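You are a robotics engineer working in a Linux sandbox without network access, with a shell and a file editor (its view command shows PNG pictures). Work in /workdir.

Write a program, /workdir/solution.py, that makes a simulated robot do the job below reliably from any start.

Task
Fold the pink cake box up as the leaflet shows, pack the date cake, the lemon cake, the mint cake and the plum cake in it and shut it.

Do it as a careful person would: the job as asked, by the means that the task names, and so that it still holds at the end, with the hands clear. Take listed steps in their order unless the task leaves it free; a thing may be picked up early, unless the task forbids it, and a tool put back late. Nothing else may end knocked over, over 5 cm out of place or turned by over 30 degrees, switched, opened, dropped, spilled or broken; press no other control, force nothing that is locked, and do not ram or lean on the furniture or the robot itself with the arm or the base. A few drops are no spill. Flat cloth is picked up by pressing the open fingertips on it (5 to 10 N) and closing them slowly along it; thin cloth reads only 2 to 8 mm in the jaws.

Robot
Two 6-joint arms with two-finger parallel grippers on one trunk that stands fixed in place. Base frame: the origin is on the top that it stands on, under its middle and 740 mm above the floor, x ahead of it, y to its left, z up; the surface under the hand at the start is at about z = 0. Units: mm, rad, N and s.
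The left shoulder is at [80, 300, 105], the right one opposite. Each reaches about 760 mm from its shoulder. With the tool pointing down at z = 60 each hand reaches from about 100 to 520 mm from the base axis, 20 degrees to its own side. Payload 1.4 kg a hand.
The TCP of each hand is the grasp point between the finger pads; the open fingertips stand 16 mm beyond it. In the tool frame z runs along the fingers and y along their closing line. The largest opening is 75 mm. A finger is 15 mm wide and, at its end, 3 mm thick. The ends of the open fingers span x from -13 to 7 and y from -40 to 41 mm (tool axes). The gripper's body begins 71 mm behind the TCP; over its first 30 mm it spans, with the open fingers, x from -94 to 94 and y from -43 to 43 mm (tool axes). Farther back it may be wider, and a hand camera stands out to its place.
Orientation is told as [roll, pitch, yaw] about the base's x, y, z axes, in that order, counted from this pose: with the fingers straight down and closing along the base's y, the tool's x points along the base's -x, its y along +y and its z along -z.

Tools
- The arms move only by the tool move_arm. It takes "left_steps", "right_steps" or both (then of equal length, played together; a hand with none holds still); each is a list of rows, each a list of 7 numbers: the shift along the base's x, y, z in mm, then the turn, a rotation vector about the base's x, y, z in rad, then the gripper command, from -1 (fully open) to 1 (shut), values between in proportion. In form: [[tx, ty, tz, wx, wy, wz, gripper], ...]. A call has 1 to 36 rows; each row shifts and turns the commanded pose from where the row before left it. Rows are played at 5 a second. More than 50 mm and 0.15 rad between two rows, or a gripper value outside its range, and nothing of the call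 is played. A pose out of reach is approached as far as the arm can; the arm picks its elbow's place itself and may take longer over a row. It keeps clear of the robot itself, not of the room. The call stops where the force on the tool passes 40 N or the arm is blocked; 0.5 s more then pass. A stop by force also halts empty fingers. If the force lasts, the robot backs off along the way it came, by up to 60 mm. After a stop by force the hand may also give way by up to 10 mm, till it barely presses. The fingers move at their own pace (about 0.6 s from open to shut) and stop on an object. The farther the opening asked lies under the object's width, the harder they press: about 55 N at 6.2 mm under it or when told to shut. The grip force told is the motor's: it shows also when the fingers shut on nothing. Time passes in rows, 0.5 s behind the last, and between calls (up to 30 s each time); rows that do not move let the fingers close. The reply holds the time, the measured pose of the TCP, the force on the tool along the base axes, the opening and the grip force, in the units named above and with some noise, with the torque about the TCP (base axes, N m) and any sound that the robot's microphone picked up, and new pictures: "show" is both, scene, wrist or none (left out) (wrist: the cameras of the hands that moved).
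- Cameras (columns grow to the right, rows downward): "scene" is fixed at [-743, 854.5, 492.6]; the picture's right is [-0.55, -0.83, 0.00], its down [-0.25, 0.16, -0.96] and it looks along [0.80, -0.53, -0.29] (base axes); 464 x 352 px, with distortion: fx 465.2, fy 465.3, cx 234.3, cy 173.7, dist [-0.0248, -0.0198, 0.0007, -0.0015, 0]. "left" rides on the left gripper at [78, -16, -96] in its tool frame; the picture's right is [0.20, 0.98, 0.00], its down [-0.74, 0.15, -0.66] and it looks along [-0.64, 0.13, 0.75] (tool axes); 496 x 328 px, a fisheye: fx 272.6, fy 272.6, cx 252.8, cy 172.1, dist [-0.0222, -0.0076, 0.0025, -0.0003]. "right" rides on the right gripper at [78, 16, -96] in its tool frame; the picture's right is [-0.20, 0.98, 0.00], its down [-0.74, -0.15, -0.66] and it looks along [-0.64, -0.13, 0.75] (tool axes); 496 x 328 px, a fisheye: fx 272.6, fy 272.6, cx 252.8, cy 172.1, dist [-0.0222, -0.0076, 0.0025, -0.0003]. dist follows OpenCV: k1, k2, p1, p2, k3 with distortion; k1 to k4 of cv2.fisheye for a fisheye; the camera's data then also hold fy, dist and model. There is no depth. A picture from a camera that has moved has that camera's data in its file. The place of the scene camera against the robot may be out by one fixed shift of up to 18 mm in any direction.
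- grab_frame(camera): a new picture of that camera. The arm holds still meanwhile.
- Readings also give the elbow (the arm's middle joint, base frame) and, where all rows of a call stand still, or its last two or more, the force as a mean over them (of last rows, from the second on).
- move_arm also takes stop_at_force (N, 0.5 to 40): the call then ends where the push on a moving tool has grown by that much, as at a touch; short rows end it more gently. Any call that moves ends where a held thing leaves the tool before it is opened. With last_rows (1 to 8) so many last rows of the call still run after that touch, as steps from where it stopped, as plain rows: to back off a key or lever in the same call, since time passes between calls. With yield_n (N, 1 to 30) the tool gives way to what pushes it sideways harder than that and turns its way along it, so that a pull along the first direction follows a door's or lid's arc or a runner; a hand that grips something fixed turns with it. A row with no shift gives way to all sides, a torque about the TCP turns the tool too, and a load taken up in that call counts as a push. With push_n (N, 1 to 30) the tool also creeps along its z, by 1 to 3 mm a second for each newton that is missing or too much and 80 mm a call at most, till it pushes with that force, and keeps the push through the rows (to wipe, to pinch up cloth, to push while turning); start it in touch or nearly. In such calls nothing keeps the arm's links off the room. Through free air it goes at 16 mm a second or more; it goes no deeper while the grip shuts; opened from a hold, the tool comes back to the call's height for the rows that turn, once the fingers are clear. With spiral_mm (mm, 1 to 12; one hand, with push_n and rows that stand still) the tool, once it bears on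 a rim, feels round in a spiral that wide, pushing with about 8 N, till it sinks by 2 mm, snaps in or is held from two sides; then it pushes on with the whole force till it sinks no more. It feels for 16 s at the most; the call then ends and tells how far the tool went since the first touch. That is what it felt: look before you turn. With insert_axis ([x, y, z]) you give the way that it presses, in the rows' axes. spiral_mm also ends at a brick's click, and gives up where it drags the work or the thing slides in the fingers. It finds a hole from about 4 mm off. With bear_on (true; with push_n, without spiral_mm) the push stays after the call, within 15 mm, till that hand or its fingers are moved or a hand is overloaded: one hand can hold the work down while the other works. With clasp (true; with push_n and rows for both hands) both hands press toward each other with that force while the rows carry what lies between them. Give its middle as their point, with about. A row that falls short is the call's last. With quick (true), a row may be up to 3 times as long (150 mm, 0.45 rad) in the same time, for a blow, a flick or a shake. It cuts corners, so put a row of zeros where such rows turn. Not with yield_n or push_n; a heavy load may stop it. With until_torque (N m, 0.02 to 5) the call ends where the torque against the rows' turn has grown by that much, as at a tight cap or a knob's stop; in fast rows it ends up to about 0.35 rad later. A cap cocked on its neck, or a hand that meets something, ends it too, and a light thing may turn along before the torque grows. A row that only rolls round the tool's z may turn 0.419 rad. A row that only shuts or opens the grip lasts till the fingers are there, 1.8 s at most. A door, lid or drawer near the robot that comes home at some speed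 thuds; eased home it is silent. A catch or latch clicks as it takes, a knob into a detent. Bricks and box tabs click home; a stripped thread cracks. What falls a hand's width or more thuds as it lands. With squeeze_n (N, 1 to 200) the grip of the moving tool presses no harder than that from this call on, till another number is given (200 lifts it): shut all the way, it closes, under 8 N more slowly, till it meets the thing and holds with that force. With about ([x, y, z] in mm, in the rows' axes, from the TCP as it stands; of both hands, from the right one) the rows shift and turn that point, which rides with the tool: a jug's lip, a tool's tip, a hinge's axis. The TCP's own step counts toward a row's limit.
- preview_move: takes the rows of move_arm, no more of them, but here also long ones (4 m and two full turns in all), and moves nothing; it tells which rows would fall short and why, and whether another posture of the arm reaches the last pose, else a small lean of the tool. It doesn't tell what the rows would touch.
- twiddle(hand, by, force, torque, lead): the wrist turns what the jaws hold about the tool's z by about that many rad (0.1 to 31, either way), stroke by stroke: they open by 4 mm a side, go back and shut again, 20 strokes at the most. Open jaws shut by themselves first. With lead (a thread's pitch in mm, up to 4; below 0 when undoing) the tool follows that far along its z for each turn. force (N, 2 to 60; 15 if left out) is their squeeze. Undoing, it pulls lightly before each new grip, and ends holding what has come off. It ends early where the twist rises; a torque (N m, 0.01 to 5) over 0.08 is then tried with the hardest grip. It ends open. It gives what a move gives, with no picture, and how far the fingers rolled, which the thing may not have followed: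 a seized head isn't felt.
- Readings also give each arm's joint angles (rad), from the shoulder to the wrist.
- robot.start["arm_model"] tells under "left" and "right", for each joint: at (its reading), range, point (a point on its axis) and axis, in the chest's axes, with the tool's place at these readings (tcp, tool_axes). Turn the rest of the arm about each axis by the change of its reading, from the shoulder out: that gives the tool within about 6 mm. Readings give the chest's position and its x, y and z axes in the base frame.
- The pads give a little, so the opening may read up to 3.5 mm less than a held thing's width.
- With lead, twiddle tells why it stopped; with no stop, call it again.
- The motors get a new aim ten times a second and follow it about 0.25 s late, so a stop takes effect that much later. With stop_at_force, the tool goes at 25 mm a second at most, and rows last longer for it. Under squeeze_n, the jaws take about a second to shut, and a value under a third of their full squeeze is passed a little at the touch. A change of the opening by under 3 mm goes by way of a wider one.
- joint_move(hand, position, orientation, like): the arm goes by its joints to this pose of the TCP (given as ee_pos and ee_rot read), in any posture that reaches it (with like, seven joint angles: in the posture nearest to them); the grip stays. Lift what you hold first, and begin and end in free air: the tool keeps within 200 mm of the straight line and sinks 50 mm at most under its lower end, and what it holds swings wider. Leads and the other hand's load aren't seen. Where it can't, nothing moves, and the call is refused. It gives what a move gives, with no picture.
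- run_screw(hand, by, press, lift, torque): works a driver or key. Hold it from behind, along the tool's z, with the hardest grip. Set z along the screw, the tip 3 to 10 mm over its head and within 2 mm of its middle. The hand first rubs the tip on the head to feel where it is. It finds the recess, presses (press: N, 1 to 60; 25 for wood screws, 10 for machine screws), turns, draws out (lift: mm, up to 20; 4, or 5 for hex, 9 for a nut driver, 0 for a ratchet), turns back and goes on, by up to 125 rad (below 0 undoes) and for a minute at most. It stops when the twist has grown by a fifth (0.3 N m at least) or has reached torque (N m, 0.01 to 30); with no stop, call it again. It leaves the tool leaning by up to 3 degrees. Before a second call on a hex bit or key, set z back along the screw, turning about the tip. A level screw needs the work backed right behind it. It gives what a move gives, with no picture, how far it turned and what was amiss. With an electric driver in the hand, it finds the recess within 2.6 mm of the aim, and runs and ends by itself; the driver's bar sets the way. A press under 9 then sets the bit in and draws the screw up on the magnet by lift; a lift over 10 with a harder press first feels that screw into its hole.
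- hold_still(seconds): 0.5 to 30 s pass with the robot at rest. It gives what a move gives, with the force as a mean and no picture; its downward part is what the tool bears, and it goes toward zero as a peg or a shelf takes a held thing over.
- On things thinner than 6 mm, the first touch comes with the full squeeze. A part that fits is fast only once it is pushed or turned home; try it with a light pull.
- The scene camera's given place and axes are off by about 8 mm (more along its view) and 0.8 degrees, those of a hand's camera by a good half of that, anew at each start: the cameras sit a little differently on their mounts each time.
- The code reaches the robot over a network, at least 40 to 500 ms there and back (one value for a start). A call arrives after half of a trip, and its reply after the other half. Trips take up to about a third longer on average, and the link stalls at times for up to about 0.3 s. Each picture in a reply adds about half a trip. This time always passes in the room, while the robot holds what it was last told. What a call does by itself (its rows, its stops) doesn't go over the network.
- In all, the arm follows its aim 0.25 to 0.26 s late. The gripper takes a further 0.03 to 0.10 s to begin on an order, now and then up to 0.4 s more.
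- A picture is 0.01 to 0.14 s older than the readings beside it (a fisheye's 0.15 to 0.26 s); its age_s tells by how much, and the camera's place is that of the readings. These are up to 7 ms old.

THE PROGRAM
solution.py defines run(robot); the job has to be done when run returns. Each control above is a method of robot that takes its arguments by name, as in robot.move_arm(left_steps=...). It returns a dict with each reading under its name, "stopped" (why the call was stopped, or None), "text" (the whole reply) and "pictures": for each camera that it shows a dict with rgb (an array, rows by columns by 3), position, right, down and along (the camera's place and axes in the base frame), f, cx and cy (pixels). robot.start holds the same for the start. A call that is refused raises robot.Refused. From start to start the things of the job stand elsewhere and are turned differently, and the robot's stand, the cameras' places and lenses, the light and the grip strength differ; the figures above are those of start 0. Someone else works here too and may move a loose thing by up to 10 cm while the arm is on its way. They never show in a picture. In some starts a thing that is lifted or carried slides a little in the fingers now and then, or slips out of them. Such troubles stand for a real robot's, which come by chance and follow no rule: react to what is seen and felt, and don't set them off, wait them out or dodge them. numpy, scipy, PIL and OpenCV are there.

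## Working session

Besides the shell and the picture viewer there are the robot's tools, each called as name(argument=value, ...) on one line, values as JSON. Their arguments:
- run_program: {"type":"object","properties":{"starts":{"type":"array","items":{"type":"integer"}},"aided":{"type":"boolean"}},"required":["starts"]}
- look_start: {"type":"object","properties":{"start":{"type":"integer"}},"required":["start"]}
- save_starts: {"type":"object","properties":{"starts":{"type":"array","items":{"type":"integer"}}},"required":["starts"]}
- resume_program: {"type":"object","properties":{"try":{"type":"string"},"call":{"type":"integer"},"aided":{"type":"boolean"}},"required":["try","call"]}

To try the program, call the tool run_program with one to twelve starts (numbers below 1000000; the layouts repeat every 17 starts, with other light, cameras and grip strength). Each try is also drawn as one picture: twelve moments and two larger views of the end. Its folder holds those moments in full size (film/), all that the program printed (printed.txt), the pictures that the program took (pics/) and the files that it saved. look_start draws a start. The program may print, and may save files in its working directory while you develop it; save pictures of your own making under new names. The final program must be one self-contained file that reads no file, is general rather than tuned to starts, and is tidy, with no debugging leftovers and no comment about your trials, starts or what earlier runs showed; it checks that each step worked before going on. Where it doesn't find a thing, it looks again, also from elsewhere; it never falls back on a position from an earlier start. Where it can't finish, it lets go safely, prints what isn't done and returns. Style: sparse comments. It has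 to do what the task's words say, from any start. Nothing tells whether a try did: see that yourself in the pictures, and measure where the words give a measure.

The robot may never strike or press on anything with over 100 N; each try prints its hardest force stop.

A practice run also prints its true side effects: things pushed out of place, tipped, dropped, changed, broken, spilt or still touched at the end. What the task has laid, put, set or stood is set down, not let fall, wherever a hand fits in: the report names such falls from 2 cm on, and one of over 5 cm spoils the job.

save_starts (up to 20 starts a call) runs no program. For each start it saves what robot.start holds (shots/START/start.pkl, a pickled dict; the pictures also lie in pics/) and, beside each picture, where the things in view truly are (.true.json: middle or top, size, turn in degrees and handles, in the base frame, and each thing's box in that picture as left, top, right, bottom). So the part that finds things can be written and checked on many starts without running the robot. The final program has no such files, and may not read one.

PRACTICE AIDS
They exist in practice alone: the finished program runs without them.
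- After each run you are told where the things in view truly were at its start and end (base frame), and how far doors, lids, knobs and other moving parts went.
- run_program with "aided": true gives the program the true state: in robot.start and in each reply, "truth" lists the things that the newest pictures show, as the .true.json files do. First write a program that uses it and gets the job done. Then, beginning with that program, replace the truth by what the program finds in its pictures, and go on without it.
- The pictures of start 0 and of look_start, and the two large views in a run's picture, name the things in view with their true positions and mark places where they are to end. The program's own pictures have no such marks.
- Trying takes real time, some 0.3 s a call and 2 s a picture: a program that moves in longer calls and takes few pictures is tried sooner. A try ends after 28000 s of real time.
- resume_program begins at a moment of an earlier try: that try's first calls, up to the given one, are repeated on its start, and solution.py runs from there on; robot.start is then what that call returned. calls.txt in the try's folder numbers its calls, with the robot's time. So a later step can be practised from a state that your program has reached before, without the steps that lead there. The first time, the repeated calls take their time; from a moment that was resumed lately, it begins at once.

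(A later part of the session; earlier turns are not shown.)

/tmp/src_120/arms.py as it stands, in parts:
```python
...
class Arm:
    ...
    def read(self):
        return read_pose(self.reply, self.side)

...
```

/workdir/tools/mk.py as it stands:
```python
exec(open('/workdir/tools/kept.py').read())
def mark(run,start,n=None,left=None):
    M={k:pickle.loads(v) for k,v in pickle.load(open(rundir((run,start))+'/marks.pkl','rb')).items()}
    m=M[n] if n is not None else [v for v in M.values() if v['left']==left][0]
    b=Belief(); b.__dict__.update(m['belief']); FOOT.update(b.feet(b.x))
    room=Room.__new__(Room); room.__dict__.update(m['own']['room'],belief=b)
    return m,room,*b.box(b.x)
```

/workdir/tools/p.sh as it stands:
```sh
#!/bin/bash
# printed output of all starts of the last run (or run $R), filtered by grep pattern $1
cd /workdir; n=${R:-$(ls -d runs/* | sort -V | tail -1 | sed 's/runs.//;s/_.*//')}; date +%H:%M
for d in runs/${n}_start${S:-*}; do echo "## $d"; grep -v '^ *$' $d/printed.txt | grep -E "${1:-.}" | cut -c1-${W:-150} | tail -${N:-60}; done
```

```bash
cd /workdir && cp -r src /tmp/src_122 && for s in 0 2 5 10 14 20; do echo "## $s"; R=122 S=$s N=900 W=110 tools/p.sh | sed -n '/DONE pack 4/,$p' | grep -v 'DONE pack' | grep -E 'plan|ins|TROUBLE|DONE|END|lid|stopped' | sed -E 's/ins \([^)]*\)/ins/; s/see . [0-9.]+ h[0-9.]+ \([^)]*\) d\([^)]*\)/see/' | head -14; done
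```

```text
## 0
  slide (418,16,-16) -> (396,52,-51)
  slide (399,57,-50) -> (382,60,-50)
  plan logged 22s (385,62,-50) left 0 (40, 15) 90 5 (44, 1, -30)
   #469 ins back 87 lid 84 tuck 92 miss [ 4. -3.  0.] F [ 1. -1. -2.] o47
   #472 ins back 87 lid 91 tuck 88 miss [-0. -2.  3.] F [-0.  0. -1.] o61
DONE shut lid #482 t1458 cpu284 {'top': 86, 'bear+': 90, 'bear-': 90, 'back': 88, 'wing-': 102, 'lid': 95, 'wi
END all done
## 2
  plan logged 0s (363,101,30) right 0 (40, 15) 90 23 (33, 0, -45)
   #458 ins back 90? lid 85 tuck 96 miss [4. 2. 4.] F [ 3. -2. -2.] o36
   #461 ins back 87 lid 92 tuck 88 miss [ 2. -0. -1.] F [-2.  1. -0.] o55
DONE shut lid #471 t1412 cpu270 {'bear+': 89, 'back': 88, 'bear-': 94, 'wing-': 93, 'lid': 94, 'tuck': 85, 'wi
END all done
## 5
  plan logged 0s (386,110,16) right 30 (40, 15) 90 24 (44, 0, -45)
   #435 ins back 90? lid 86 tuck 94 miss [3. 1. 2.] F [-1. -0. -3.] o43
   #438 ins back 88 lid 93 tuck 87 miss [ 3.  3. -0.] F [-3.  2. -0.] o61
DONE shut lid #446 t1297 cpu273 {'bear+': 86, 'back': 87, 'wing+': 90, 'lid': 93, 'bear-': 90, 'wing-': 97, 't
END all done
## 10
  slide (382,256,42) -> (378,250,47)
  plan logged 5s (373,254,47) right 0 (70, 45) 90 8 (44, 0, -15)
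   #491 ins back 86 lid 84 tuck 95 miss [3. 2. 1.] F [ 4. -1. -1.] o45
   #494 ins back 89 lid 94 tuck 95? miss [ 1.  2. -3.] F [ 1.  1. -0.] o64
DONE shut lid #504 t1552 cpu259 {'back': 88, 'bear-': 90, 'wing-': 94, 'lid': 94, 'wing+': 93, 'bear+': 90, 't
END all done
## 14
  plan logged 0s (383,138,39) right 0 (40, 15) 90 12 (33, 0, -45)
   #452 ins back 90? lid 85 tuck 102 miss [-2.  1.  1.] F [ 3. -1. -3.] o36
   #455 ins back 87 lid 91 tuck 89 miss [-6.  2. -5.] F [-2.  1. -0.] o55
DONE shut lid #465 t1284 cpu153 {'bear+': 87, 'back': 88, 'bear-': 94, 'lid': 95, 'wing-': 95, 'wing+': 102, '
END all done
## 20
  plan logged 0s (328,-90,-62) left -30 (40, 15) 90 24 (33, 1, -30)
   #417 ins back 91? lid 85 tuck 98 miss [-0. -2.  3.] F [-1.  2. -5.] o36
   #420 ins back 87 lid 87 tuck 90 miss [-3. -1.  2.] F [-1. -1.  0.] o54
DONE shut lid #430 t1095 cpu118 {'wing+': 97, 'bear+': 90, 'tuck': 85, 'lid': 95, 'back': 88, 'wing-': 102, 'b
END all done
```

```bash
cd /workdir && R=122 S=13 N=900 W=140 tools/p.sh | sed -n '/DONE pack 4/,$p' | sed -E 's/ins \([^)]*\)/ins/' | head -48; echo ...;  R=122 S=13 N=6 W=140 tools/p.sh
```

```text
DONE pack 4 #451 t1300 cpu244 {'inner': 96, 'top': 83, 'wing+': 85, 'bear+': 94, 'tuck': 51, 'lid': 12, 'back': 41, 'wing-': 98, 'bear-': 85
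  plan logged 0s (266,-142,-78) left -30 (40, 15) 90 15 (25, 1, -15)
   #455 see l 0.81 h0.6 (267,-144,-78) d(-7,-1,0.1) top 83(+7~0)
   #457 see r 0.75 h0.3 (267,-143,-78) d(-3,-2,-0.1) top 83(+7~0)
   #458 right hand out of reach, approached as far as the arm can: row 7 (row 7: the arm would meet the other arm; short by 5.0 mm and 0.0 r
  TROUBLE #458 on the right, the arm would meet the other arm ['shut', 'tuck_in', 'insist', 'insist', 'follow', 'play']
   #463 see r 0.86 h1.5 (267,-143,-78) d(-1,-1,-0.6) top 83(+7~0) back 54(+37~2) lid 41(+73~6) tuck 60(-12~3)
   #465 see r 0.42 h1.5 (267,-143,-78) d(-1,-1,-0.6) top 83(+7~0) back 54(+37~2) lid 41(+73~6) tuck 60(-12~3)
   #467 see r 0.75 h0.4 (237,-151,-98) d(-1,2,0.1) top 83(+7~0) back 48(+48~1) lid 42(+58~2) tuck 58(-11~4)
  plan logged 0s (239,-151,-98) left 0 (70, 45) 90 23 (33, 1, 0)
   #471 see l 0.48 h1.4 (237,-151,-98) d(-1,2,0.1) top 83(+7~0) back 88(+8~1) lid 52(+47~2) tuck 58(-11~4)
   #473 see l 0.14 h2.6 (220,-170,-94) d(-21,18,-3.9) top 83(+7~0) lid 67(+33~2) tuck 60(-13~4)
   #475 see l 0.59 h6.0 (220,-170,-94) d(-21,18,-3.9) top 83(+7~0) lid 67(+33~3) tuck 60(-13~5)
   #477 see l 0.60 h14.6 (228,-172,-96) d(-23,9,-1.9) top 83(+7~0) lid 67(+32~7) tuck 61(-14~8)
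   #479 see l 0.24 h20.9 (201,-176,-90) d(-25,38,-7.9) top 83(+7~0) lid 69(+31~11) tuck 61(-14~12)
   #481 see l 0.83 h0.4 (200,-176,-90) d(4,2,0.6) top 83(+7~0) tuck 61(-14~17)
 again shut lid #481 t1370 cpu273 
  plan logged 20s (202,-180,-89) left 0 (40, 15) 90 6 (44, 1, 0)
   #485 see l 0.32 h1.4 (201,-178,-90) d(2,1,0.6) top 83(+7~0) back 66(+22~2) lid 44(+27~2) tuck 62(-15~17)
   #487 see l 0.54 h2.7 (201,-178,-90) d(2,1,0.6) top 83(+7~0) back 56(+31~2) lid 56(+15~2)
   #489 see l 0.49 h6.1 (201,-178,-90) d(2,1,0.6) top 83(+7~0) back 74(+14~4) lid 55(+16~3)
   #491 see l 0.59 h14.9 (199,-183,-88) d(-3,3,-1.4) top 83(+7~0) back 78(+10~7) lid 49(+21~7)
   #493 see l 0.76 h0.4 (198,-183,-88) d(2,1,0.3) top 83(+7~0) tuck 62(-10~2)
   #496 see r 0.12 h1.9 (198,-216,-87) d(-30,3,-0.7) top 83(+7~0) lid 54(+12~6) tuck 107(-55~3)
   #498 see r 0.33 h3.2 (211,-228,-78) d(-44,-3,-9.7) top 83(+7~0) lid 58(+8~6) tuck 67(-15~3)
   #499 see r 0.75 h0.3 (211,-228,-78) d(-3,-0,-0.9) top 83(+7~0) tuck 67(-9~3) bear+ 94(-10~6)
   #501 right hand out of reach, approached as far as the arm can: row 7 (row 7: the arm would meet the other arm; short by 11.0 mm and 0.0 
  TROUBLE #501 on the right, the arm would meet the other arm ['shut', 'tuck_in', 'insist', 'insist', 'follow', 'play']
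   #506 see r 0.51 h6.6 (217,-232,-75) d(-8,-5,-3.9) back 50(+34~3) lid 39(+19~25) tuck 66(-8~4) bear+ 94(-10~7)
   #507 see r 0.60 h7.1 (217,-232,-75) d(-8,-5,-3.9) back 50(+34~3) lid 39(+19~25) tuck 66(-8~4) bear+ 94(-10~7)
   #508 see r 0.60 h9.7 (217,-232,-75) d(-8,-5,-3.9) back 50(+34~5) lid 39(+19~25) tuck 66(-8~5) bear+ 94(-10~7)
   #510 see r 0.81 h0.3 (217,-232,-75) d(-2,1,-0.4) lid 49(-3~1) tuck 65(-8~8) bear+ 94(-10~10)
   #513 see r 0.50 h1.4 (218,-232,-76) d(-2,0,0.6) back 49(+24~1) lid 39(+7~1) bear+ 94(-10~10)
   #515 see r 0.44 h2.8 (218,-232,-76) d(-2,0,0.6) lid 39(+7~1) bear+ 94(-10~10)
   #517 see r 0.70 h0.3 (218,-232,-76) d(-2,-1,-0.3) tuck 65(-19~3) bear+ 94(-10~10) wing+ 87(-15~2)
  slide (217,-230,-76) -> (214,-207,-75)
   #520 see r 0.62 h3.4 (220,-210,-75) d(-4,-5,0.0) bear+ 94(-10~10) wing+ 87(-15~3)
   #522 see r 0.49 h3.9 (220,-210,-75) d(-4,-5,0.0) bear+ 94(-10~10) wing+ 87(-15~3)
   #524 see r 0.73 h0.2 (220,-210,-75) d(-0,-2,-0.0)
  plan logged 12s (218,-210,-75) left 0 (65, 20) 90 24 (44, 1, 0)
   #528 see l 0.61 h1.5 (220,-210,-75) d(-0,-2,-0.0) tuck 65(-22~5)
   #530 see l 0.39 h3.1 (220,-210,-75) d(-0,-2,-0.0) tuck 65(-22~5)
   #532 see l 0.74 h0.3 (220,-210,-75) d(2,6,0.1)
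   #535 see r 0.33 h1.9 (228,-243,-75) d(-32,6,0.1) lid 50(+16~6) tuck 95(-36~3)
   #537 see r 0.82 h0.3 (234,-246,-72) d(-4,-0,-0.3)
  TROUBLE #537 the lid sticks ['shut']
   #542 see r 0.84 h0.7 (232,-246,-71) d(-1,-1,0.2) back 50(+40~2) lid 39(+69~3)
   #544 see r 0.57 h1.4 (232,-246,-71) d(-1,-1,0.2) lid 39(+69~3)
...
09:59
## runs/122_start13
    if step(self, name):
       ~~~~^^^^^^^^^^^^
  File "solution.py", line 2444, in logged
    if s.L.reply['time'] > s.limit or s.rounds > 6: raise RuntimeError('dev limit')
                                                    ^^^^^^^^^^^^^^^^^^^^^^^^^^^^^^^
RuntimeError: dev limit
```

```bash
cd /workdir && R=122 S=4 N=900 W=140 tools/p.sh | sed -n '/DONE fold_front/,$p' | head -40; 
```

```text
DONE fold_front front #229 t611 cpu67 {'inner': 95, 'top': 84, 'bear+': 95, 'bear-': 89}
   #233 see l 0.65 h0.3 (295,174,19) d(-5,6,-0.8)
  slide (288,178,18) -> (300,164,29)
   #235 see l 0.66 h0.3 (303,171,29) d(-5,5,-0.9)
   #236 see l 0.65 h0.3 (303,171,29) d(-4,6,-0.9)
  slide (296,174,28) -> (316,176,34)
   #238 see l 0.65 h0.3 (321,177,34) d(-3,6,-0.1)
  plan pry 19s (315,180,34) left z[-0.3  0.1 -1. ] x[ 1.   0.  -0.3] 12 7 hold [-230.  -28.]
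   #242 see l 0.85 h0.3 (321,177,34) d(4,2,0.0)
   #244 stopped in row 5 (left hand): the arm was blocked (hand on something outside)
  TROUBLE #244 the left arm was stopped in row 5 (left hand): the arm was blocked (hand on something outs ['fold_flap', 'pry', 'nudge', 'fol
   #249 see l 0.81 h0.3 (321,177,34) d(3,5,0.1)
   #252 see l 0.64 h0.3 (321,177,34) d(-1,6,0.1)
  slide (317,182,34) -> (331,184,40)
   #254 see l 0.71 h0.3 (327,183,40) d(-1,6,-0.7)
  plan pry 7s (322,187,39) left z[-0.3  0.2 -0.9] x[ 1.   0.1 -0.3] 12 13 hold [-230.  -28.]
   #258 see l 0.87 h0.3 (327,186,39) d(2,2,0.1)
   #260 stopped in row 5 (left hand): the arm was blocked
  TROUBLE #260 the left arm was stopped in row 5 (left hand): the arm was blocked; the commanded pose is  ['fold_flap', 'pry', 'nudge', 'fol
   #265 see l 0.91 h0.2 (327,186,39) d(5,2,0.2)
  plan pry 0s (330,191,39) left z[-0.3  0.1 -1. ] x[ 1.   0.  -0.3] 12 15 hold [-230.  -27.]
   #270 see l 0.87 h0.3 (327,188,39) d(5,2,-0.0)
   #272 stopped in row 5 (left hand): the arm was blocked (hand on something outside)
  TROUBLE #272 the left arm was stopped in row 5 (left hand): the arm was blocked (hand on something outs ['fold_flap', 'pry', 'nudge', 'fol
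   #277 see l 0.88 h0.3 (327,188,39) d(4,1,-0.0)
  plan pry 0s (329,191,39) left z[-0.3  0.1 -1. ] x[ 1.   0.  -0.3] 12 14 hold [-230.  -27.]
   #282 see l 0.88 h0.3 (327,189,39) d(5,1,-0.1)
   #284 stopped in row 5 (left hand): the arm was blocked (hand on something outside)
  TROUBLE #284 the left arm was stopped in row 5 (left hand): the arm was blocked (hand on something outs ['fold_flap', 'pry', 'nudge', 'fol
   #289 see l 0.89 h0.3 (327,189,39) d(3,1,0.0)
  plan pry 0s (329,192,39) left z[-0.3  0.1 -1. ] x[ 1.   0.  -0.3] 12 10 hold [-230.  -27.]
   #294 see l 0.88 h0.3 (327,190,39) d(6,1,-0.2)
   #296 stopped in row 5 (left hand): the arm was blocked (hand on something outside)
  TROUBLE #296 the left arm was stopped in row 5 (left hand): the arm was blocked (hand on something outs ['fold_flap', 'pry', 'nudge', 'fol
   #301 see l 0.91 h0.3 (327,190,39) d(5,2,-0.0)
   #303 see l 0.64 h0.3 (327,190,39) d(-1,8,-0.0)
  slide (322,196,39) -> (334,196,42)
   #305 see l 0.75 h0.3 (327,194,42) d(-2,5,-0.7)
  plan pry 4s (322,197,41) left z[-0.3  0.1 -1. ] x[ 1.   0.  -0.3] 12 14 hold [-230.  -28.]
   #309 see l 0.87 h0.3 (327,198,41) d(3,1,0.1)
```

```bash
cd /workdir && python3 - <<'E'
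exec(open('tools/mk.py').read())
L=log((122,4))
for e in L:
    if e['n'] in (243,244,259,260):
        print(e['n'],e['call'],bool(e['stopped']),e.get('left_ee_pos'),e.get('left_ft_force'),e.get('left_joint angles'),e.get('right_ee_pos'),e.get('right_ft_force'))
        if e['n']<250: print(np.array(e['kw']['left_steps']).round(2)[-7:,:6])
E
tools/tr.py 122 4 243 245; grep -h "blocked" runs/12[02]_*/printed.txt | grep -c TROUBLE; grep -c "blocked" runs/1{19,20,22}_*/printed.txt | grep -v ':0'
```

```text
243 move_arm False [37.1, 133.4, 22.0] [-1.0, -0.2, 8.9] [1.614, -0.394, 0.0, 2.538, 0.843, 1.276, -0.899] [149.6, 15.0, 20.5] [5.3, -6.7, 26.7]
[[  0.02   0.35 -17.52   0.    -0.     0.  ]
 [  0.01   0.15  -7.51   0.    -0.    -0.  ]
 [  0.32   0.3   -5.15   0.    -0.    -0.  ]
 [  0.25   0.24  -3.92   0.    -0.    -0.  ]
 [  0.25   0.25  -3.91   0.    -0.    -0.  ]
 [  0.25   0.26  -3.9    0.    -0.    -0.  ]
 [  0.23   0.26  -3.65   0.    -0.    -0.  ]]
244 move_arm True [49.7, 130.2, 22.4] [-1.3, 0.8, -0.3] [1.573, -0.368, 0.0, 2.519, 0.855, 1.304, -0.929] [150.7, 14.8, 22.4] [2.2, -0.8, 6.2]
[[  5.24 -24.3    7.96  -0.07  -0.    -0.  ]
 [  8.73 -17.11   2.7   -0.05  -0.02  -0.  ]
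 [  2.55 -12.8    5.13  -0.08  -0.04   0.  ]
 [  7.62 -21.83   9.41  -0.09  -0.04   0.  ]
 [  7.8  -20.96  11.58  -0.09  -0.04   0.01]]
259 move_arm False [51.1, 114.5, 19.7] [-0.7, 1.1, 1.3] [1.485, -0.206, 0.0, 2.426, 0.869, 1.215, -0.939] [172.6, -0.0, 4.5] [3.4, -6.7, 22.0]
260 move_arm True [59.8, 115.5, 23.0] [-0.7, 0.6, -0.3] [1.463, -0.19, 0.0, 2.398, 0.909, 1.239, -0.96] [173.7, 6.7, 13.0] [-0.7, -0.8, 0.6]
9
runs/119_start16/printed.txt:2
runs/119_start8/printed.txt:2
runs/120_start16/printed.txt:2
runs/122_start10/printed.txt:2
runs/122_start16/printed.txt:1
runs/122_start33/printed.txt:3
runs/122_start4/printed.txt:14bash: tools/tr.py: Permission denied
```

View /workdir/runs/122_start4/film.png

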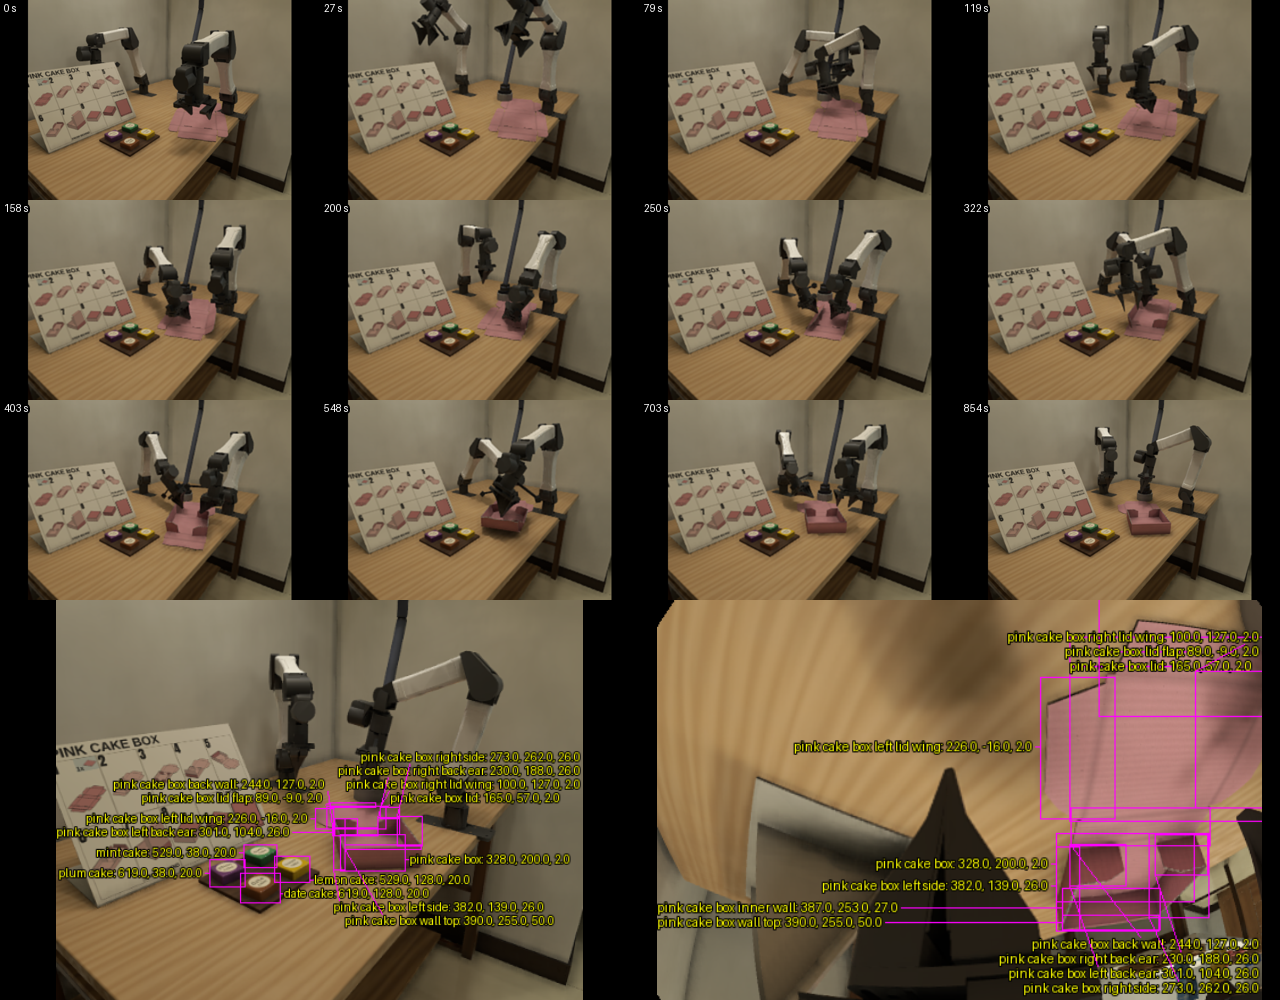

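```bash
cd /workdir && wc -l src/*.py && cat tools/p.sh tools/b.sh && R=122 S=12 N=900 W=170 tools/p.sh | sed -n '/DONE fold_ear bear-/,$p' | cut -c1-170 | head -150
```

```text
   219 src/arms.py
    64 src/box.py
   166 src/cakes.py
    68 src/cam.py
   131 src/dev.py
    93 src/find.py
   211 src/hands.py
   409 src/job.py
   173 src/kin.py
   224 src/plan.py
    61 src/prim.py
   132 src/room.py
   241 src/see.py
    66 src/survey.py
     6 src/t1.py
     8 src/t2.py
    46 src/t3.py
   309 src/ways.py
  2627 total
#!/bin/bash
# printed output of all starts of the last run (or run $R), filtered by grep pattern $1
cd /workdir; n=${R:-$(ls -d runs/* | sort -V | tail -1 | sed 's/runs.//;s/_.*//')}; date +%H:%M
for d in runs/${n}_start${S:-*}; do echo "## $d"; grep -v '^ *$' $d/printed.txt | grep -E "${1:-.}" | cut -c1-${W:-150} | tail -${N:-60}; done
#!/bin/bash
cd /workdir; cat $(for f in $(cat src/LIB) dev "$@"; do echo src/$f.py; done) > solution.py; python3 -m py_compile solution.py
DONE fold_ear bear- #158 t507 cpu83 {'side+': 79, 'bear+': 95, 'fear+': 65, 'side-': 80, 'fear-': 68, 'bear-': 96}
  plan pry 1s (247,96,17) left z[ 0.3  0.1 -1. ] x[-1.   0.  -0.3] 10 20 hold [1. 0.]
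   #163 see l 0.80 h0.3 (249,95,17) d(-1,3,-0.0)
   #168 see l 0.73 h0.5 (250,95,17) d(-1,4,0.3) front 1(+1~1) top 36(-4~2)
   #172 see l 0.84 h0.3 (250,95,17) d(0,-0,0.1)
  slide (251,95,17) -> (239,110,24)
   #174 see l 0.83 h0.3 (241,106,23) d(0,-1,-0.2)
  plan roll_front 4s (242,105,23) left 0 -15 18 hold [-57.   0.]
   #179 see l 0.76 h0.4 (241,106,23) d(-1,1,0.0)
   #181 ins (241,106,23) front 34 top 37 inner 2 fear+ 72 fear- 72 miss [-0.  0. -1.] F [ 2. -2.  3.] o40
   #182 see l 0.72 h0.6 (241,106,23) d(-3,-2,-0.1) front 34(-7~2) top 37(+7~2) side+ 71(+8~2) side- 72(+8~2)
   #185 ins (241,106,22) front 91 top 71 inner 8 fear+ 115 fear- 114 miss [-5.  1.  7.] F [  2.  -0. -10.] o38
   #188 ins (241,106,22) front 91 top 85 inner 13 fear+ 110 fear- 109 miss [ 0. -1. 18.] F [ -3.  -2. -20.] o34
   #190 ins (241,106,22) front 90 top 89 inner 10 fear+ 107 fear- 90 miss [-3.  0. -4.] F [ 2. -0. -2.] o52
   #192 ins (241,106,22) front 90 top 98 inner 40 fear+ 90 fear- 90 miss [ -2.   6. -13.] F [ 0.  2. -3.] o39
   #194 ins (241,106,22) front 90 top 97 inner 56 fear+ 90 fear- 90 miss [-4.  7.  0.] F [  0.   1. -12.] o30
   #196 ins (241,106,22) front 90 top 70 inner 111 fear+ 90 fear- 90 miss [ 3.  8. -6.] F [-0. -1.  5.] o9
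   #198 ins (241,106,22) front 90 top 72 inner 109 fear+ 90 fear- 90 miss [4. 5. 3.] F [ -1.   0. -21.] o9
   #200 ins (241,106,22) front 90 top 70 inner 108 fear+ 90 fear- 90 miss [-1. -2. -1.] F [ 0. -1.  1.] o30
   #202 ins (242,106,22) front 90 top 70 inner 108 fear+ 90 fear- 90 miss [-0. -1. -1.] F [-0.  0.  2.] o6
   #203 see l 0.47 h5.0 (242,106,22) d(-3,-1,0.9) front 90(+0~20) top 70(+20~8) inner 108(-18~20) side+ 88(-9~3) fear+ 90(-23~2) side- 88(-8~3) fear- 90(-20~2)
   #205 see l 0.69 h3.1 (242,106,22) d(-1,-0,0.8) front 90(-2~1) top 70(+20~7) inner 108(-17~13) fear+ 90(-25~2) fear- 90(-20~2)
   #207 see l 0.56 h3.1 (242,106,22) d(-1,-0,0.8) front 90(-2~1) top 70(+20~7) inner 108(-17~13) fear+ 90(-25~2) fear- 90(-20~2)
   #209 see l 0.59 h13.7 (242,106,22) d(-1,-0,0.8) front 90(-2~6) top 70(+20~9) inner 108(-17~14) fear+ 90(-25~6) fear- 90(-20~6)
   #211 see l 0.67 h2.3 (242,106,22) d(-2,0,0.5) front 90(-1~2) top 70(+22~9) inner 108(-19~9) fear+ 90(-24~11) fear- 90(-12~9)
   #213 see l 0.69 h2.0 (242,106,22) d(-2,1,0.7) front 90(-1~1) top 70(+17~8) inner 107(-15~8) fear- 90(-8~4)
 again fold_front front #213 t670 cpu106 
  plan fold_front 0s (240,106,23) left z[ 0.  0. -1.] x[-0. -1.  0.] 25 
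   #217 see l 0.54 h1.3 (242,106,22) d(-2,1,0.7) front 51(+38~1) top 52(+35~8) inner 59(+33~8)
   #219 see l 0.41 h2.5 (242,106,22) d(-2,1,0.7) front 51(+38~1) top 52(+35~8) inner 59(+33~8) side- 83(+10~1)
   #221 see l 0.61 h6.6 (242,106,22) d(-2,1,0.7) front 51(+38~3) top 52(+35~9) inner 59(+33~9)
   #223 see l 0.46 h15.8 (242,106,22) d(-2,1,0.7) front 51(+38~7) top 52(+35~11) inner 59(+33~11) side- 83(+10~7)
   #225 see l 0.53 h21.4 (242,106,22) d(-2,1,0.7) front 51(+38~11) top 52(+35~14) inner 59(+33~14)
   #227 see l 0.74 h0.5 (242,106,22) d(-1,3,0.7) top 52(+10~8) inner 59(-8~9)
DONE fold_front front #229 t733 cpu134 {'side+': 83, 'bear+': 95, 'fear+': 81, 'front': 51, 'top': 52, 'inner': 59, 'side-': 83, 'fear-': 81, 'bear-': 95}
   #232 see r 0.43 h1.5 (242,107,22) d(-1,2,0.7) front 50(+40~0) top 49(+41~0) inner 60(+30~0) side+ 81(+9~0) fear+ 80(+10~0) side- 81(+9~0) fear- 80(+10~0)
   #234 see r 0.64 h0.2 (242,107,22) d(-4,-9,0.4) front 50(+40~0) top 49(+41~0) inner 60(+30~0) side+ 81(+8~0) fear+ 80(+10~0) side- 81(+8~0) fear- 80(+10~0)
  slide (242,97,22) -> (297,86,23)
   #237 see r 0.40 h3.5 (297,82,23) d(1,3,-0.1) front 49(+41~0) top 49(+41~0) inner 60(+30~0) side+ 81(+9~0) fear+ 79(+11~0) side- 81(+9~0) fear- 79(+11~0)
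   #239 see r 0.50 h3.9 (297,82,23) d(1,3,-0.1) front 49(+41~0) top 49(+41~0) inner 60(+30~0) side+ 81(+9~0) fear+ 79(+11~0) side- 81(+9~0) fear- 79(+11~0)
   #241 see r 0.52 h6.7 (297,82,23) d(1,3,-0.1) front 49(+41~0) top 49(+41~0) inner 60(+30~0) side+ 81(+9~0) fear+ 79(+11~0) side- 81(+9~0) fear- 79(+11~0)
   #243 see r 0.55 h16.0 (297,82,23) d(1,3,-0.1) front 49(+41~0) top 49(+41~0) inner 60(+30~0) side+ 81(+9~0) fear+ 79(+11~0) side- 81(+9~0) fear- 79(+11~0)
   #245 see r 0.58 h20.8 (297,82,23) d(1,3,-0.1) front 49(+41~0) top 49(+41~0) inner 60(+30~0) side+ 81(+9~0) fear+ 79(+11~0) side- 81(+9~0) fear- 79(+11~0)
   #247 see r 0.64 h0.2 (297,82,23) d(-6,-7,0.4) front 49(+41~0) top 49(+41~0) inner 60(+30~0) side+ 81(+9~0) fear+ 79(+11~0) side- 81(+8~0) fear- 79(+11~0)
   #250 see l 0.41 h1.4 (297,82,23) d(-6,-7,0.4) front 49(+41~0) top 49(+41~0) inner 60(+30~0) side+ 81(+9~0) fear+ 79(+11~0) side- 81(+8~0)
   #252 see l 0.48 h2.7 (297,82,23) d(-6,-7,0.4) front 49(+41~0) top 49(+41~0) inner 60(+30~0) side+ 81(+9~0) fear+ 79(+11~0) side- 81(+8~0)
   #254 see l 0.55 h6.3 (297,82,23) d(-6,-7,0.4) front 49(+41~0) inner 60(+30~0) side+ 81(+9~0) fear+ 79(+11~0) side- 81(+8~0)
   #256 see l 0.50 h15.2 (297,82,23) d(-6,-7,0.4) front 49(+41~0) inner 60(+30~0) side+ 81(+9~0) fear+ 79(+11~0) side- 81(+8~0)
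   #258 see l 0.54 h21.0 (297,82,23) d(-6,-7,0.4) front 49(+41~0) top 49(+41~0) inner 60(+30~0) side+ 81(+9~0) fear+ 79(+11~0) side- 81(+8~0) fear- 79(+11~0)
   #260 see l 0.32 h24.9 (297,82,23) d(-6,-7,0.4) front 49(+41~0) top 49(+41~0) inner 60(+30~0) side+ 81(+9~0) fear+ 79(+11~0) side- 81(+8~0) fear- 79(+11~0)
  TROUBLE #261 the box is not seen plainly ['fold_flap', 'pry', 'begin', 'arrange', 'arrange', 'arrive', 'see', 'see']
   #266 see l 0.56 h32.5 (297,82,23) d(-6,-7,0.4) front 49(+41~0) top 49(+41~0) inner 60(+30~0) side+ 81(+9~0) fear+ 79(+11~0) side- 81(+8~0) fear- 79(+11~0)
   #268 see l 0.40 h30.0 (297,82,23) d(-6,-7,0.4) front 49(+41~0) top 49(+41~0) inner 60(+30~0) side+ 81(+9~0) fear+ 79(+11~0) side- 81(+8~0) fear- 79(+11~0)
   #270 see l 0.46 h29.6 (297,82,23) d(-6,-7,0.4) front 49(+41~0) top 49(+41~0) inner 60(+30~0) side+ 81(+9~0) fear+ 79(+11~0) side- 81(+8~0) fear- 79(+11~0)
   #272 see l 0.43 h33.4 (297,82,23) d(-6,-7,0.4) front 49(+41~0) top 49(+41~0) inner 60(+30~0) side+ 81(+9~0) fear+ 79(+11~0) side- 81(+8~0)
   #274 see l 0.38 h35.4 (297,82,23) d(-6,-7,0.4) front 49(+41~0) top 49(+41~0) inner 60(+30~0) side+ 81(+9~0) fear+ 79(+11~0) side- 81(+8~0) fear- 79(+11~0)
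   #276 see l 0.34 h39.7 (297,82,23) d(-6,-7,0.4) front 49(+41~0) top 49(+41~0) inner 60(+30~0) side+ 81(+9~0) fear+ 79(+11~0) side- 81(+8~0) fear- 79(+11~0)
  TROUBLE in recover #277 the box is not seen plainly
   #282 see l 0.57 h47.0 (297,82,23) d(-6,-7,0.4) front 49(+41~0) top 49(+41~0) inner 60(+30~0) side+ 81(+9~0) fear+ 79(+11~0) side- 81(+8~0)
   #284 see l 0.43 h42.1 (297,82,23) d(-6,-7,0.4) front 49(+41~0) top 49(+41~0) inner 60(+30~0) side+ 81(+9~0) fear+ 79(+11~0) side- 81(+8~0)
   #286 see l 0.56 h43.3 (297,82,23) d(-6,-7,0.4) front 49(+41~0) top 49(+41~0) inner 60(+30~0) side+ 81(+9~0) fear+ 79(+11~0) side- 81(+8~0)
   #288 see l 0.51 h43.5 (297,82,23) d(-6,-7,0.4) front 49(+41~0) top 49(+41~0) inner 60(+30~0) side+ 81(+9~0) fear+ 79(+11~0) side- 81(+8~0) fear- 79(+11~0)
   #290 see l 0.54 h49.1 (297,82,23) d(-6,-7,0.4) inner 60(+30~0) side+ 81(+9~0) fear+ 79(+11~0) side- 81(+8~0)
   #292 see l 0.39 h50.5 (297,82,23) d(-6,-7,0.4) front 49(+41~0) inner 60(+30~0) side+ 81(+9~0) fear+ 79(+11~0) side- 81(+8~0)
  TROUBLE in recover #293 the box is not seen plainly
   #298 see l 0.56 h54.1 (297,82,23) d(-6,-7,0.4) front 49(+41~0) top 49(+41~0) inner 60(+30~0) side+ 81(+9~0) fear+ 79(+11~0) side- 81(+8~0)
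   #300 see l 0.60 h52.3 (297,82,23) d(-6,-7,0.4) front 49(+41~0) top 49(+41~0) inner 60(+30~0) side+ 81(+9~0) fear+ 79(+11~0) side- 81(+8~0) fear- 79(+11~0)
   #302 see l 0.41 h52.3 (297,82,23) d(-6,-7,0.4) front 49(+41~0) top 49(+41~0) inner 60(+30~0) side+ 81(+9~0) fear+ 79(+11~0) side- 81(+8~0) fear- 79(+11~0)
   #304 see l 0.51 h53.6 (297,82,23) d(-6,-7,0.4) front 49(+41~0) top 49(+41~0) inner 60(+30~0) side+ 81(+9~0) fear+ 79(+11~0) side- 81(+8~0) fear- 79(+11~0)
   #306 see l 0.54 h55.4 (297,82,23) d(-6,-7,0.4) front 49(+41~0) top 49(+41~0) inner 60(+30~0) side+ 81(+9~0) fear+ 79(+11~0) side- 81(+8~0) fear- 79(+11~0)
   #308 see l 0.50 h58.7 (297,82,23) d(-6,-7,0.4) front 49(+41~0) top 49(+41~0) inner 60(+30~0) side+ 81(+9~0) fear+ 79(+11~0) side- 81(+8~0) fear- 79(+11~0)
  TROUBLE in recover #309 the box is not seen plainly
   #314 see l 0.47 h65.3 (297,82,23) d(-6,-7,0.4) front 49(+41~0) top 49(+41~0) inner 60(+30~0) side+ 81(+9~0) fear+ 79(+11~0) side- 81(+8~0) fear- 79(+11~0)
   #316 see l 0.51 h58.8 (297,82,23) d(-6,-7,0.4) front 49(+41~0) top 49(+41~0) inner 60(+30~0) side+ 81(+9~0) fear+ 79(+11~0) side- 81(+8~0) fear- 79(+11~0)
   #318 see l 0.43 h62.5 (297,82,23) d(-6,-7,0.4) front 49(+41~0) top 49(+41~0) inner 60(+30~0) side+ 81(+9~0) fear+ 79(+11~0) side- 81(+8~0) fear- 79(+11~0)
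   #320 see l 0.46 h65.9 (297,82,23) d(-6,-7,0.4) front 49(+41~0) top 49(+41~0) inner 60(+30~0) side+ 81(+9~0) fear+ 79(+11~0) side- 81(+8~0)
   #322 see l 0.54 h62.5 (297,82,23) d(-6,-7,0.4) front 49(+41~0) top 49(+41~0) inner 60(+30~0) side+ 81(+9~0) fear+ 79(+11~0) side- 81(+8~0) fear- 79(+11~0)
   #324 see l 0.46 h67.3 (297,82,23) d(-6,-7,0.4) front 49(+41~0) top 49(+41~0) inner 60(+30~0) side+ 81(+9~0) fear+ 79(+11~0) side- 81(+8~0) fear- 79(+11~0)
  TROUBLE in recover #325 the box is not seen plainly
   #330 see l 0.45 h72.8 (297,82,23) d(-6,-7,0.4) front 49(+41~0) top 49(+41~0) inner 60(+30~0) side+ 81(+9~0) fear+ 79(+11~0) side- 81(+8~0) fear- 79(+11~0)
   #332 see l 0.55 h65.7 (297,82,23) d(-6,-7,0.4) front 49(+41~0) top 49(+41~0) inner 60(+30~0) side+ 81(+9~0) fear+ 79(+11~0) side- 81(+8~0) fear- 79(+11~0)
   #334 see l 0.47 h66.5 (297,82,23) d(-6,-7,0.4) front 49(+41~0) top 49(+41~0) inner 60(+30~0) side+ 81(+9~0) fear+ 79(+11~0) side- 81(+8~0) fear- 79(+11~0)
   #336 see l 0.48 h68.1 (297,82,23) d(-6,-7,0.4) front 49(+41~0) top 49(+41~0) inner 60(+30~0) side+ 81(+9~0) fear+ 79(+11~0) side- 81(+8~0)
   #338 see l 0.53 h71.1 (297,82,23) d(-6,-7,0.4) front 49(+41~0) top 49(+41~0) inner 60(+30~0) side+ 81(+9~0) fear+ 79(+11~0) side- 81(+8~0) fear- 79(+11~0)
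   #340 see l 0.50 h71.5 (297,82,23) d(-6,-7,0.4) front 49(+41~0) top 49(+41~0) inner 60(+30~0) side+ 81(+9~0) fear+ 79(+11~0) side- 81(+8~0) fear- 79(+11~0)
  TROUBLE in recover #341 the box is not seen plainly
   #346 see l 0.40 h79.9 (297,82,23) d(-6,-7,0.4) front 49(+41~0) top 49(+41~0) inner 60(+30~0) side+ 81(+9~0) fear+ 79(+11~0) side- 81(+8~0) fear- 79(+11~0)
   #348 see l 0.32 h71.8 (297,82,23) d(-6,-7,0.4) front 49(+41~0) top 49(+41~0) inner 60(+30~0) side+ 81(+9~0) fear+ 79(+11~0) side- 81(+8~0) fear- 79(+11~0)
   #350 see l 0.48 h72.5 (297,82,23) d(-6,-7,0.4) front 49(+41~0) top 49(+41~0) inner 60(+30~0) side+ 81(+9~0) fear+ 79(+11~0) side- 81(+8~0)
   #352 see l 0.55 h72.7 (297,82,23) d(-6,-7,0.4) front 49(+41~0) top 49(+41~0) inner 60(+30~0) side+ 81(+9~0) fear+ 79(+11~0) side- 81(+8~0) fear- 79(+11~0)
   #354 see l 0.56 h74.1 (297,82,23) d(-6,-7,0.4) front 49(+41~0) top 49(+41~0) inner 60(+30~0) side+ 81(+9~0) fear+ 79(+11~0) side- 81(+8~0) fear- 79(+11~0)
   #356 see l 0.43 h75.3 (297,82,23) d(-6,-7,0.4) front 49(+41~0) top 49(+41~0) inner 60(+30~0) side+ 81(+9~0) fear+ 79(+11~0) side- 81(+8~0) fear- 79(+11~0)
  TROUBLE in recover #357 the box is not seen plainly
   #362 see l 0.62 h86.2 (297,82,23) d(-6,-7,0.4) front 49(+41~0) top 49(+41~0) inner 60(+30~0) side+ 81(+9~0) fear+ 79(+11~0) side- 81(+8~0) fear- 79(+11~0)
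   #364 see l 0.42 h79.5 (297,82,23) d(-6,-7,0.4) front 49(+41~0) top 49(+41~0) inner 60(+30~0) side+ 81(+9~0) fear+ 79(+11~0) side- 81(+8~0) fear- 79(+11~0)
   #366 see l 0.00 h81.0 (297,82,23) d(-6,-7,0.4) front 49(+41~0) top 49(+41~0) inner 60(+30~0) side+ 81(+9~0) fear+ 79(+11~0) side- 81(+8~0) fear- 79(+11~0)
   #368 see l 0.49 h82.6 (297,82,23) d(-6,-7,0.4) front 49(+41~0) top 49(+41~0) inner 60(+30~0) side+ 81(+9~0) fear+ 79(+11~0) side- 81(+8~0) fear- 79(+11~0)
   #370 see l 0.54 h87.4 (297,82,23) d(-6,-7,0.4) front 49(+41~0) top 49(+41~0) inner 60(+30~0) side+ 81(+9~0) fear+ 79(+11~0) side- 81(+8~0) fear- 79(+11~0)
   #372 see l 0.45 h82.7 (297,82,23) d(-6,-7,0.4) front 49(+41~0) top 49(+41~0) inner 60(+30~0) side+ 81(+9~0) fear+ 79(+11~0) side- 81(+8~0) fear- 79(+11~0)
  TROUBLE in recover #373 the box is not seen plainly
   #378 see l 0.57 h92.2 (297,82,23) d(-6,-7,0.4) front 49(+41~0) top 49(+41~0) inner 60(+30~0) side+ 81(+9~0) fear+ 79(+11~0) side- 81(+8~0) fear- 79(+11~0)
   #380 see l 0.35 h82.6 (297,82,23) d(-6,-7,0.4) front 49(+41~0) top 49(+41~0) inner 60(+30~0) side+ 81(+9~0) fear+ 79(+11~0) side- 81(+8~0) fear- 79(+11~0)
   #382 see l 0.48 h83.4 (297,82,23) d(-6,-7,0.4) front 49(+41~0) top 49(+41~0) inner 60(+30~0) side+ 81(+9~0) fear+ 79(+11~0) side- 81(+8~0) fear- 79(+11~0)
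   #384 see l 0.48 h83.8 (297,82,23) d(-6,-7,0.4) front 49(+41~0) top 49(+41~0) inner 60(+30~0) side+ 81(+9~0) fear+ 79(+11~0) side- 81(+8~0) fear- 79(+11~0)
   #386 see l 0.54 h88.7 (297,82,23) d(-6,-7,0.4) front 49(+41~0) top 49(+41~0) inner 60(+30~0) side+ 81(+9~0) fear+ 79(+11~0) side- 81(+8~0) fear- 79(+11~0)
   #388 see l 0.17 h88.4 (297,82,23) d(-6,-7,0.4) front 49(+41~0) top 49(+41~0) inner 60(+30~0) side+ 81(+9~0) fear+ 79(+11~0) side- 81(+8~0) fear- 79(+11~0)
  TROUBLE in recover #389 the box is not seen plainly
   #394 see l 0.49 h110.1 (297,82,23) d(-6,-7,0.4) front 49(+41~0) top 49(+41~0) inner 60(+30~0) side+ 81(+9~0) fear+ 79(+11~0) side- 81(+8~0)
   #396 see l 0.48 h87.2 (297,82,23) d(-6,-7,0.4) front 49(+41~0) top 49(+41~0) inner 60(+30~0) side+ 81(+9~0) fear+ 79(+11~0) side- 81(+8~0) fear- 79(+11~0)
   #398 see l 0.57 h88.7 (297,82,23) d(-6,-7,0.4) front 49(+41~0) top 49(+41~0) inner 60(+30~0) side+ 81(+9~0) fear+ 79(+11~0) side- 81(+8~0) fear- 79(+11~0)
   #400 see l 0.46 h91.9 (297,82,23) d(-6,-7,0.4) front 49(+41~0) top 49(+41~0) inner 60(+30~0) side+ 81(+9~0) fear+ 79(+11~0) side- 81(+8~0) fear- 79(+11~0)
   #402 see l 0.60 h95.1 (297,82,23) d(-6,-7,0.4) front 49(+41~0) top 49(+41~0) inner 60(+30~0) side+ 81(+9~0) fear+ 79(+11~0) side- 81(+8~0) fear- 79(+11~0)
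   #404 see l 0.51 h93.3 (297,82,23) d(-6,-7,0.4) front 49(+41~0) top 49(+41~0) inner 60(+30~0) side+ 81(+9~0) fear+ 79(+11~0) side- 81(+8~0) fear- 79(+11~0)
  TROUBLE in recover #405 the box is not seen plainly
END e 2020, in recover
    self.after(self.arms[nearer_side(self.B[:3, 3])], 15, **{name: (self.angles[name], 25) for name in names})
    ~~~~~~~~~~^^^^^^^^^^^^^^^^^^^^^^^^^^^^^^^^^^^^^^^^^^^^^^^^^^^^^^^^^^^^^^^^^^^^^^^^^^^^^^^^^^^^^^^^^^^^^^^^
  File "solution.py", line 2028, in after
    return self.see(arm, *[name for name in expected if expected[name][1] > 8])
           ~~~~~~~~^^^^^^^^^^^^^^^^^^^^^^^^^^^^^^^^^^^^^^^^^^^^^^^^^^^^^^^^^^^^
  File "solution.py", line 2431, in see
    try: return Job.see(s, arm, *names)
                ~~~~~~~^^^^^^^^^^^^^^^^
  File "solution.py", line 1761, in see
    raise Trouble('the box is not seen plainly')
<run_path>.Trouble: the box is not seen plainly
```

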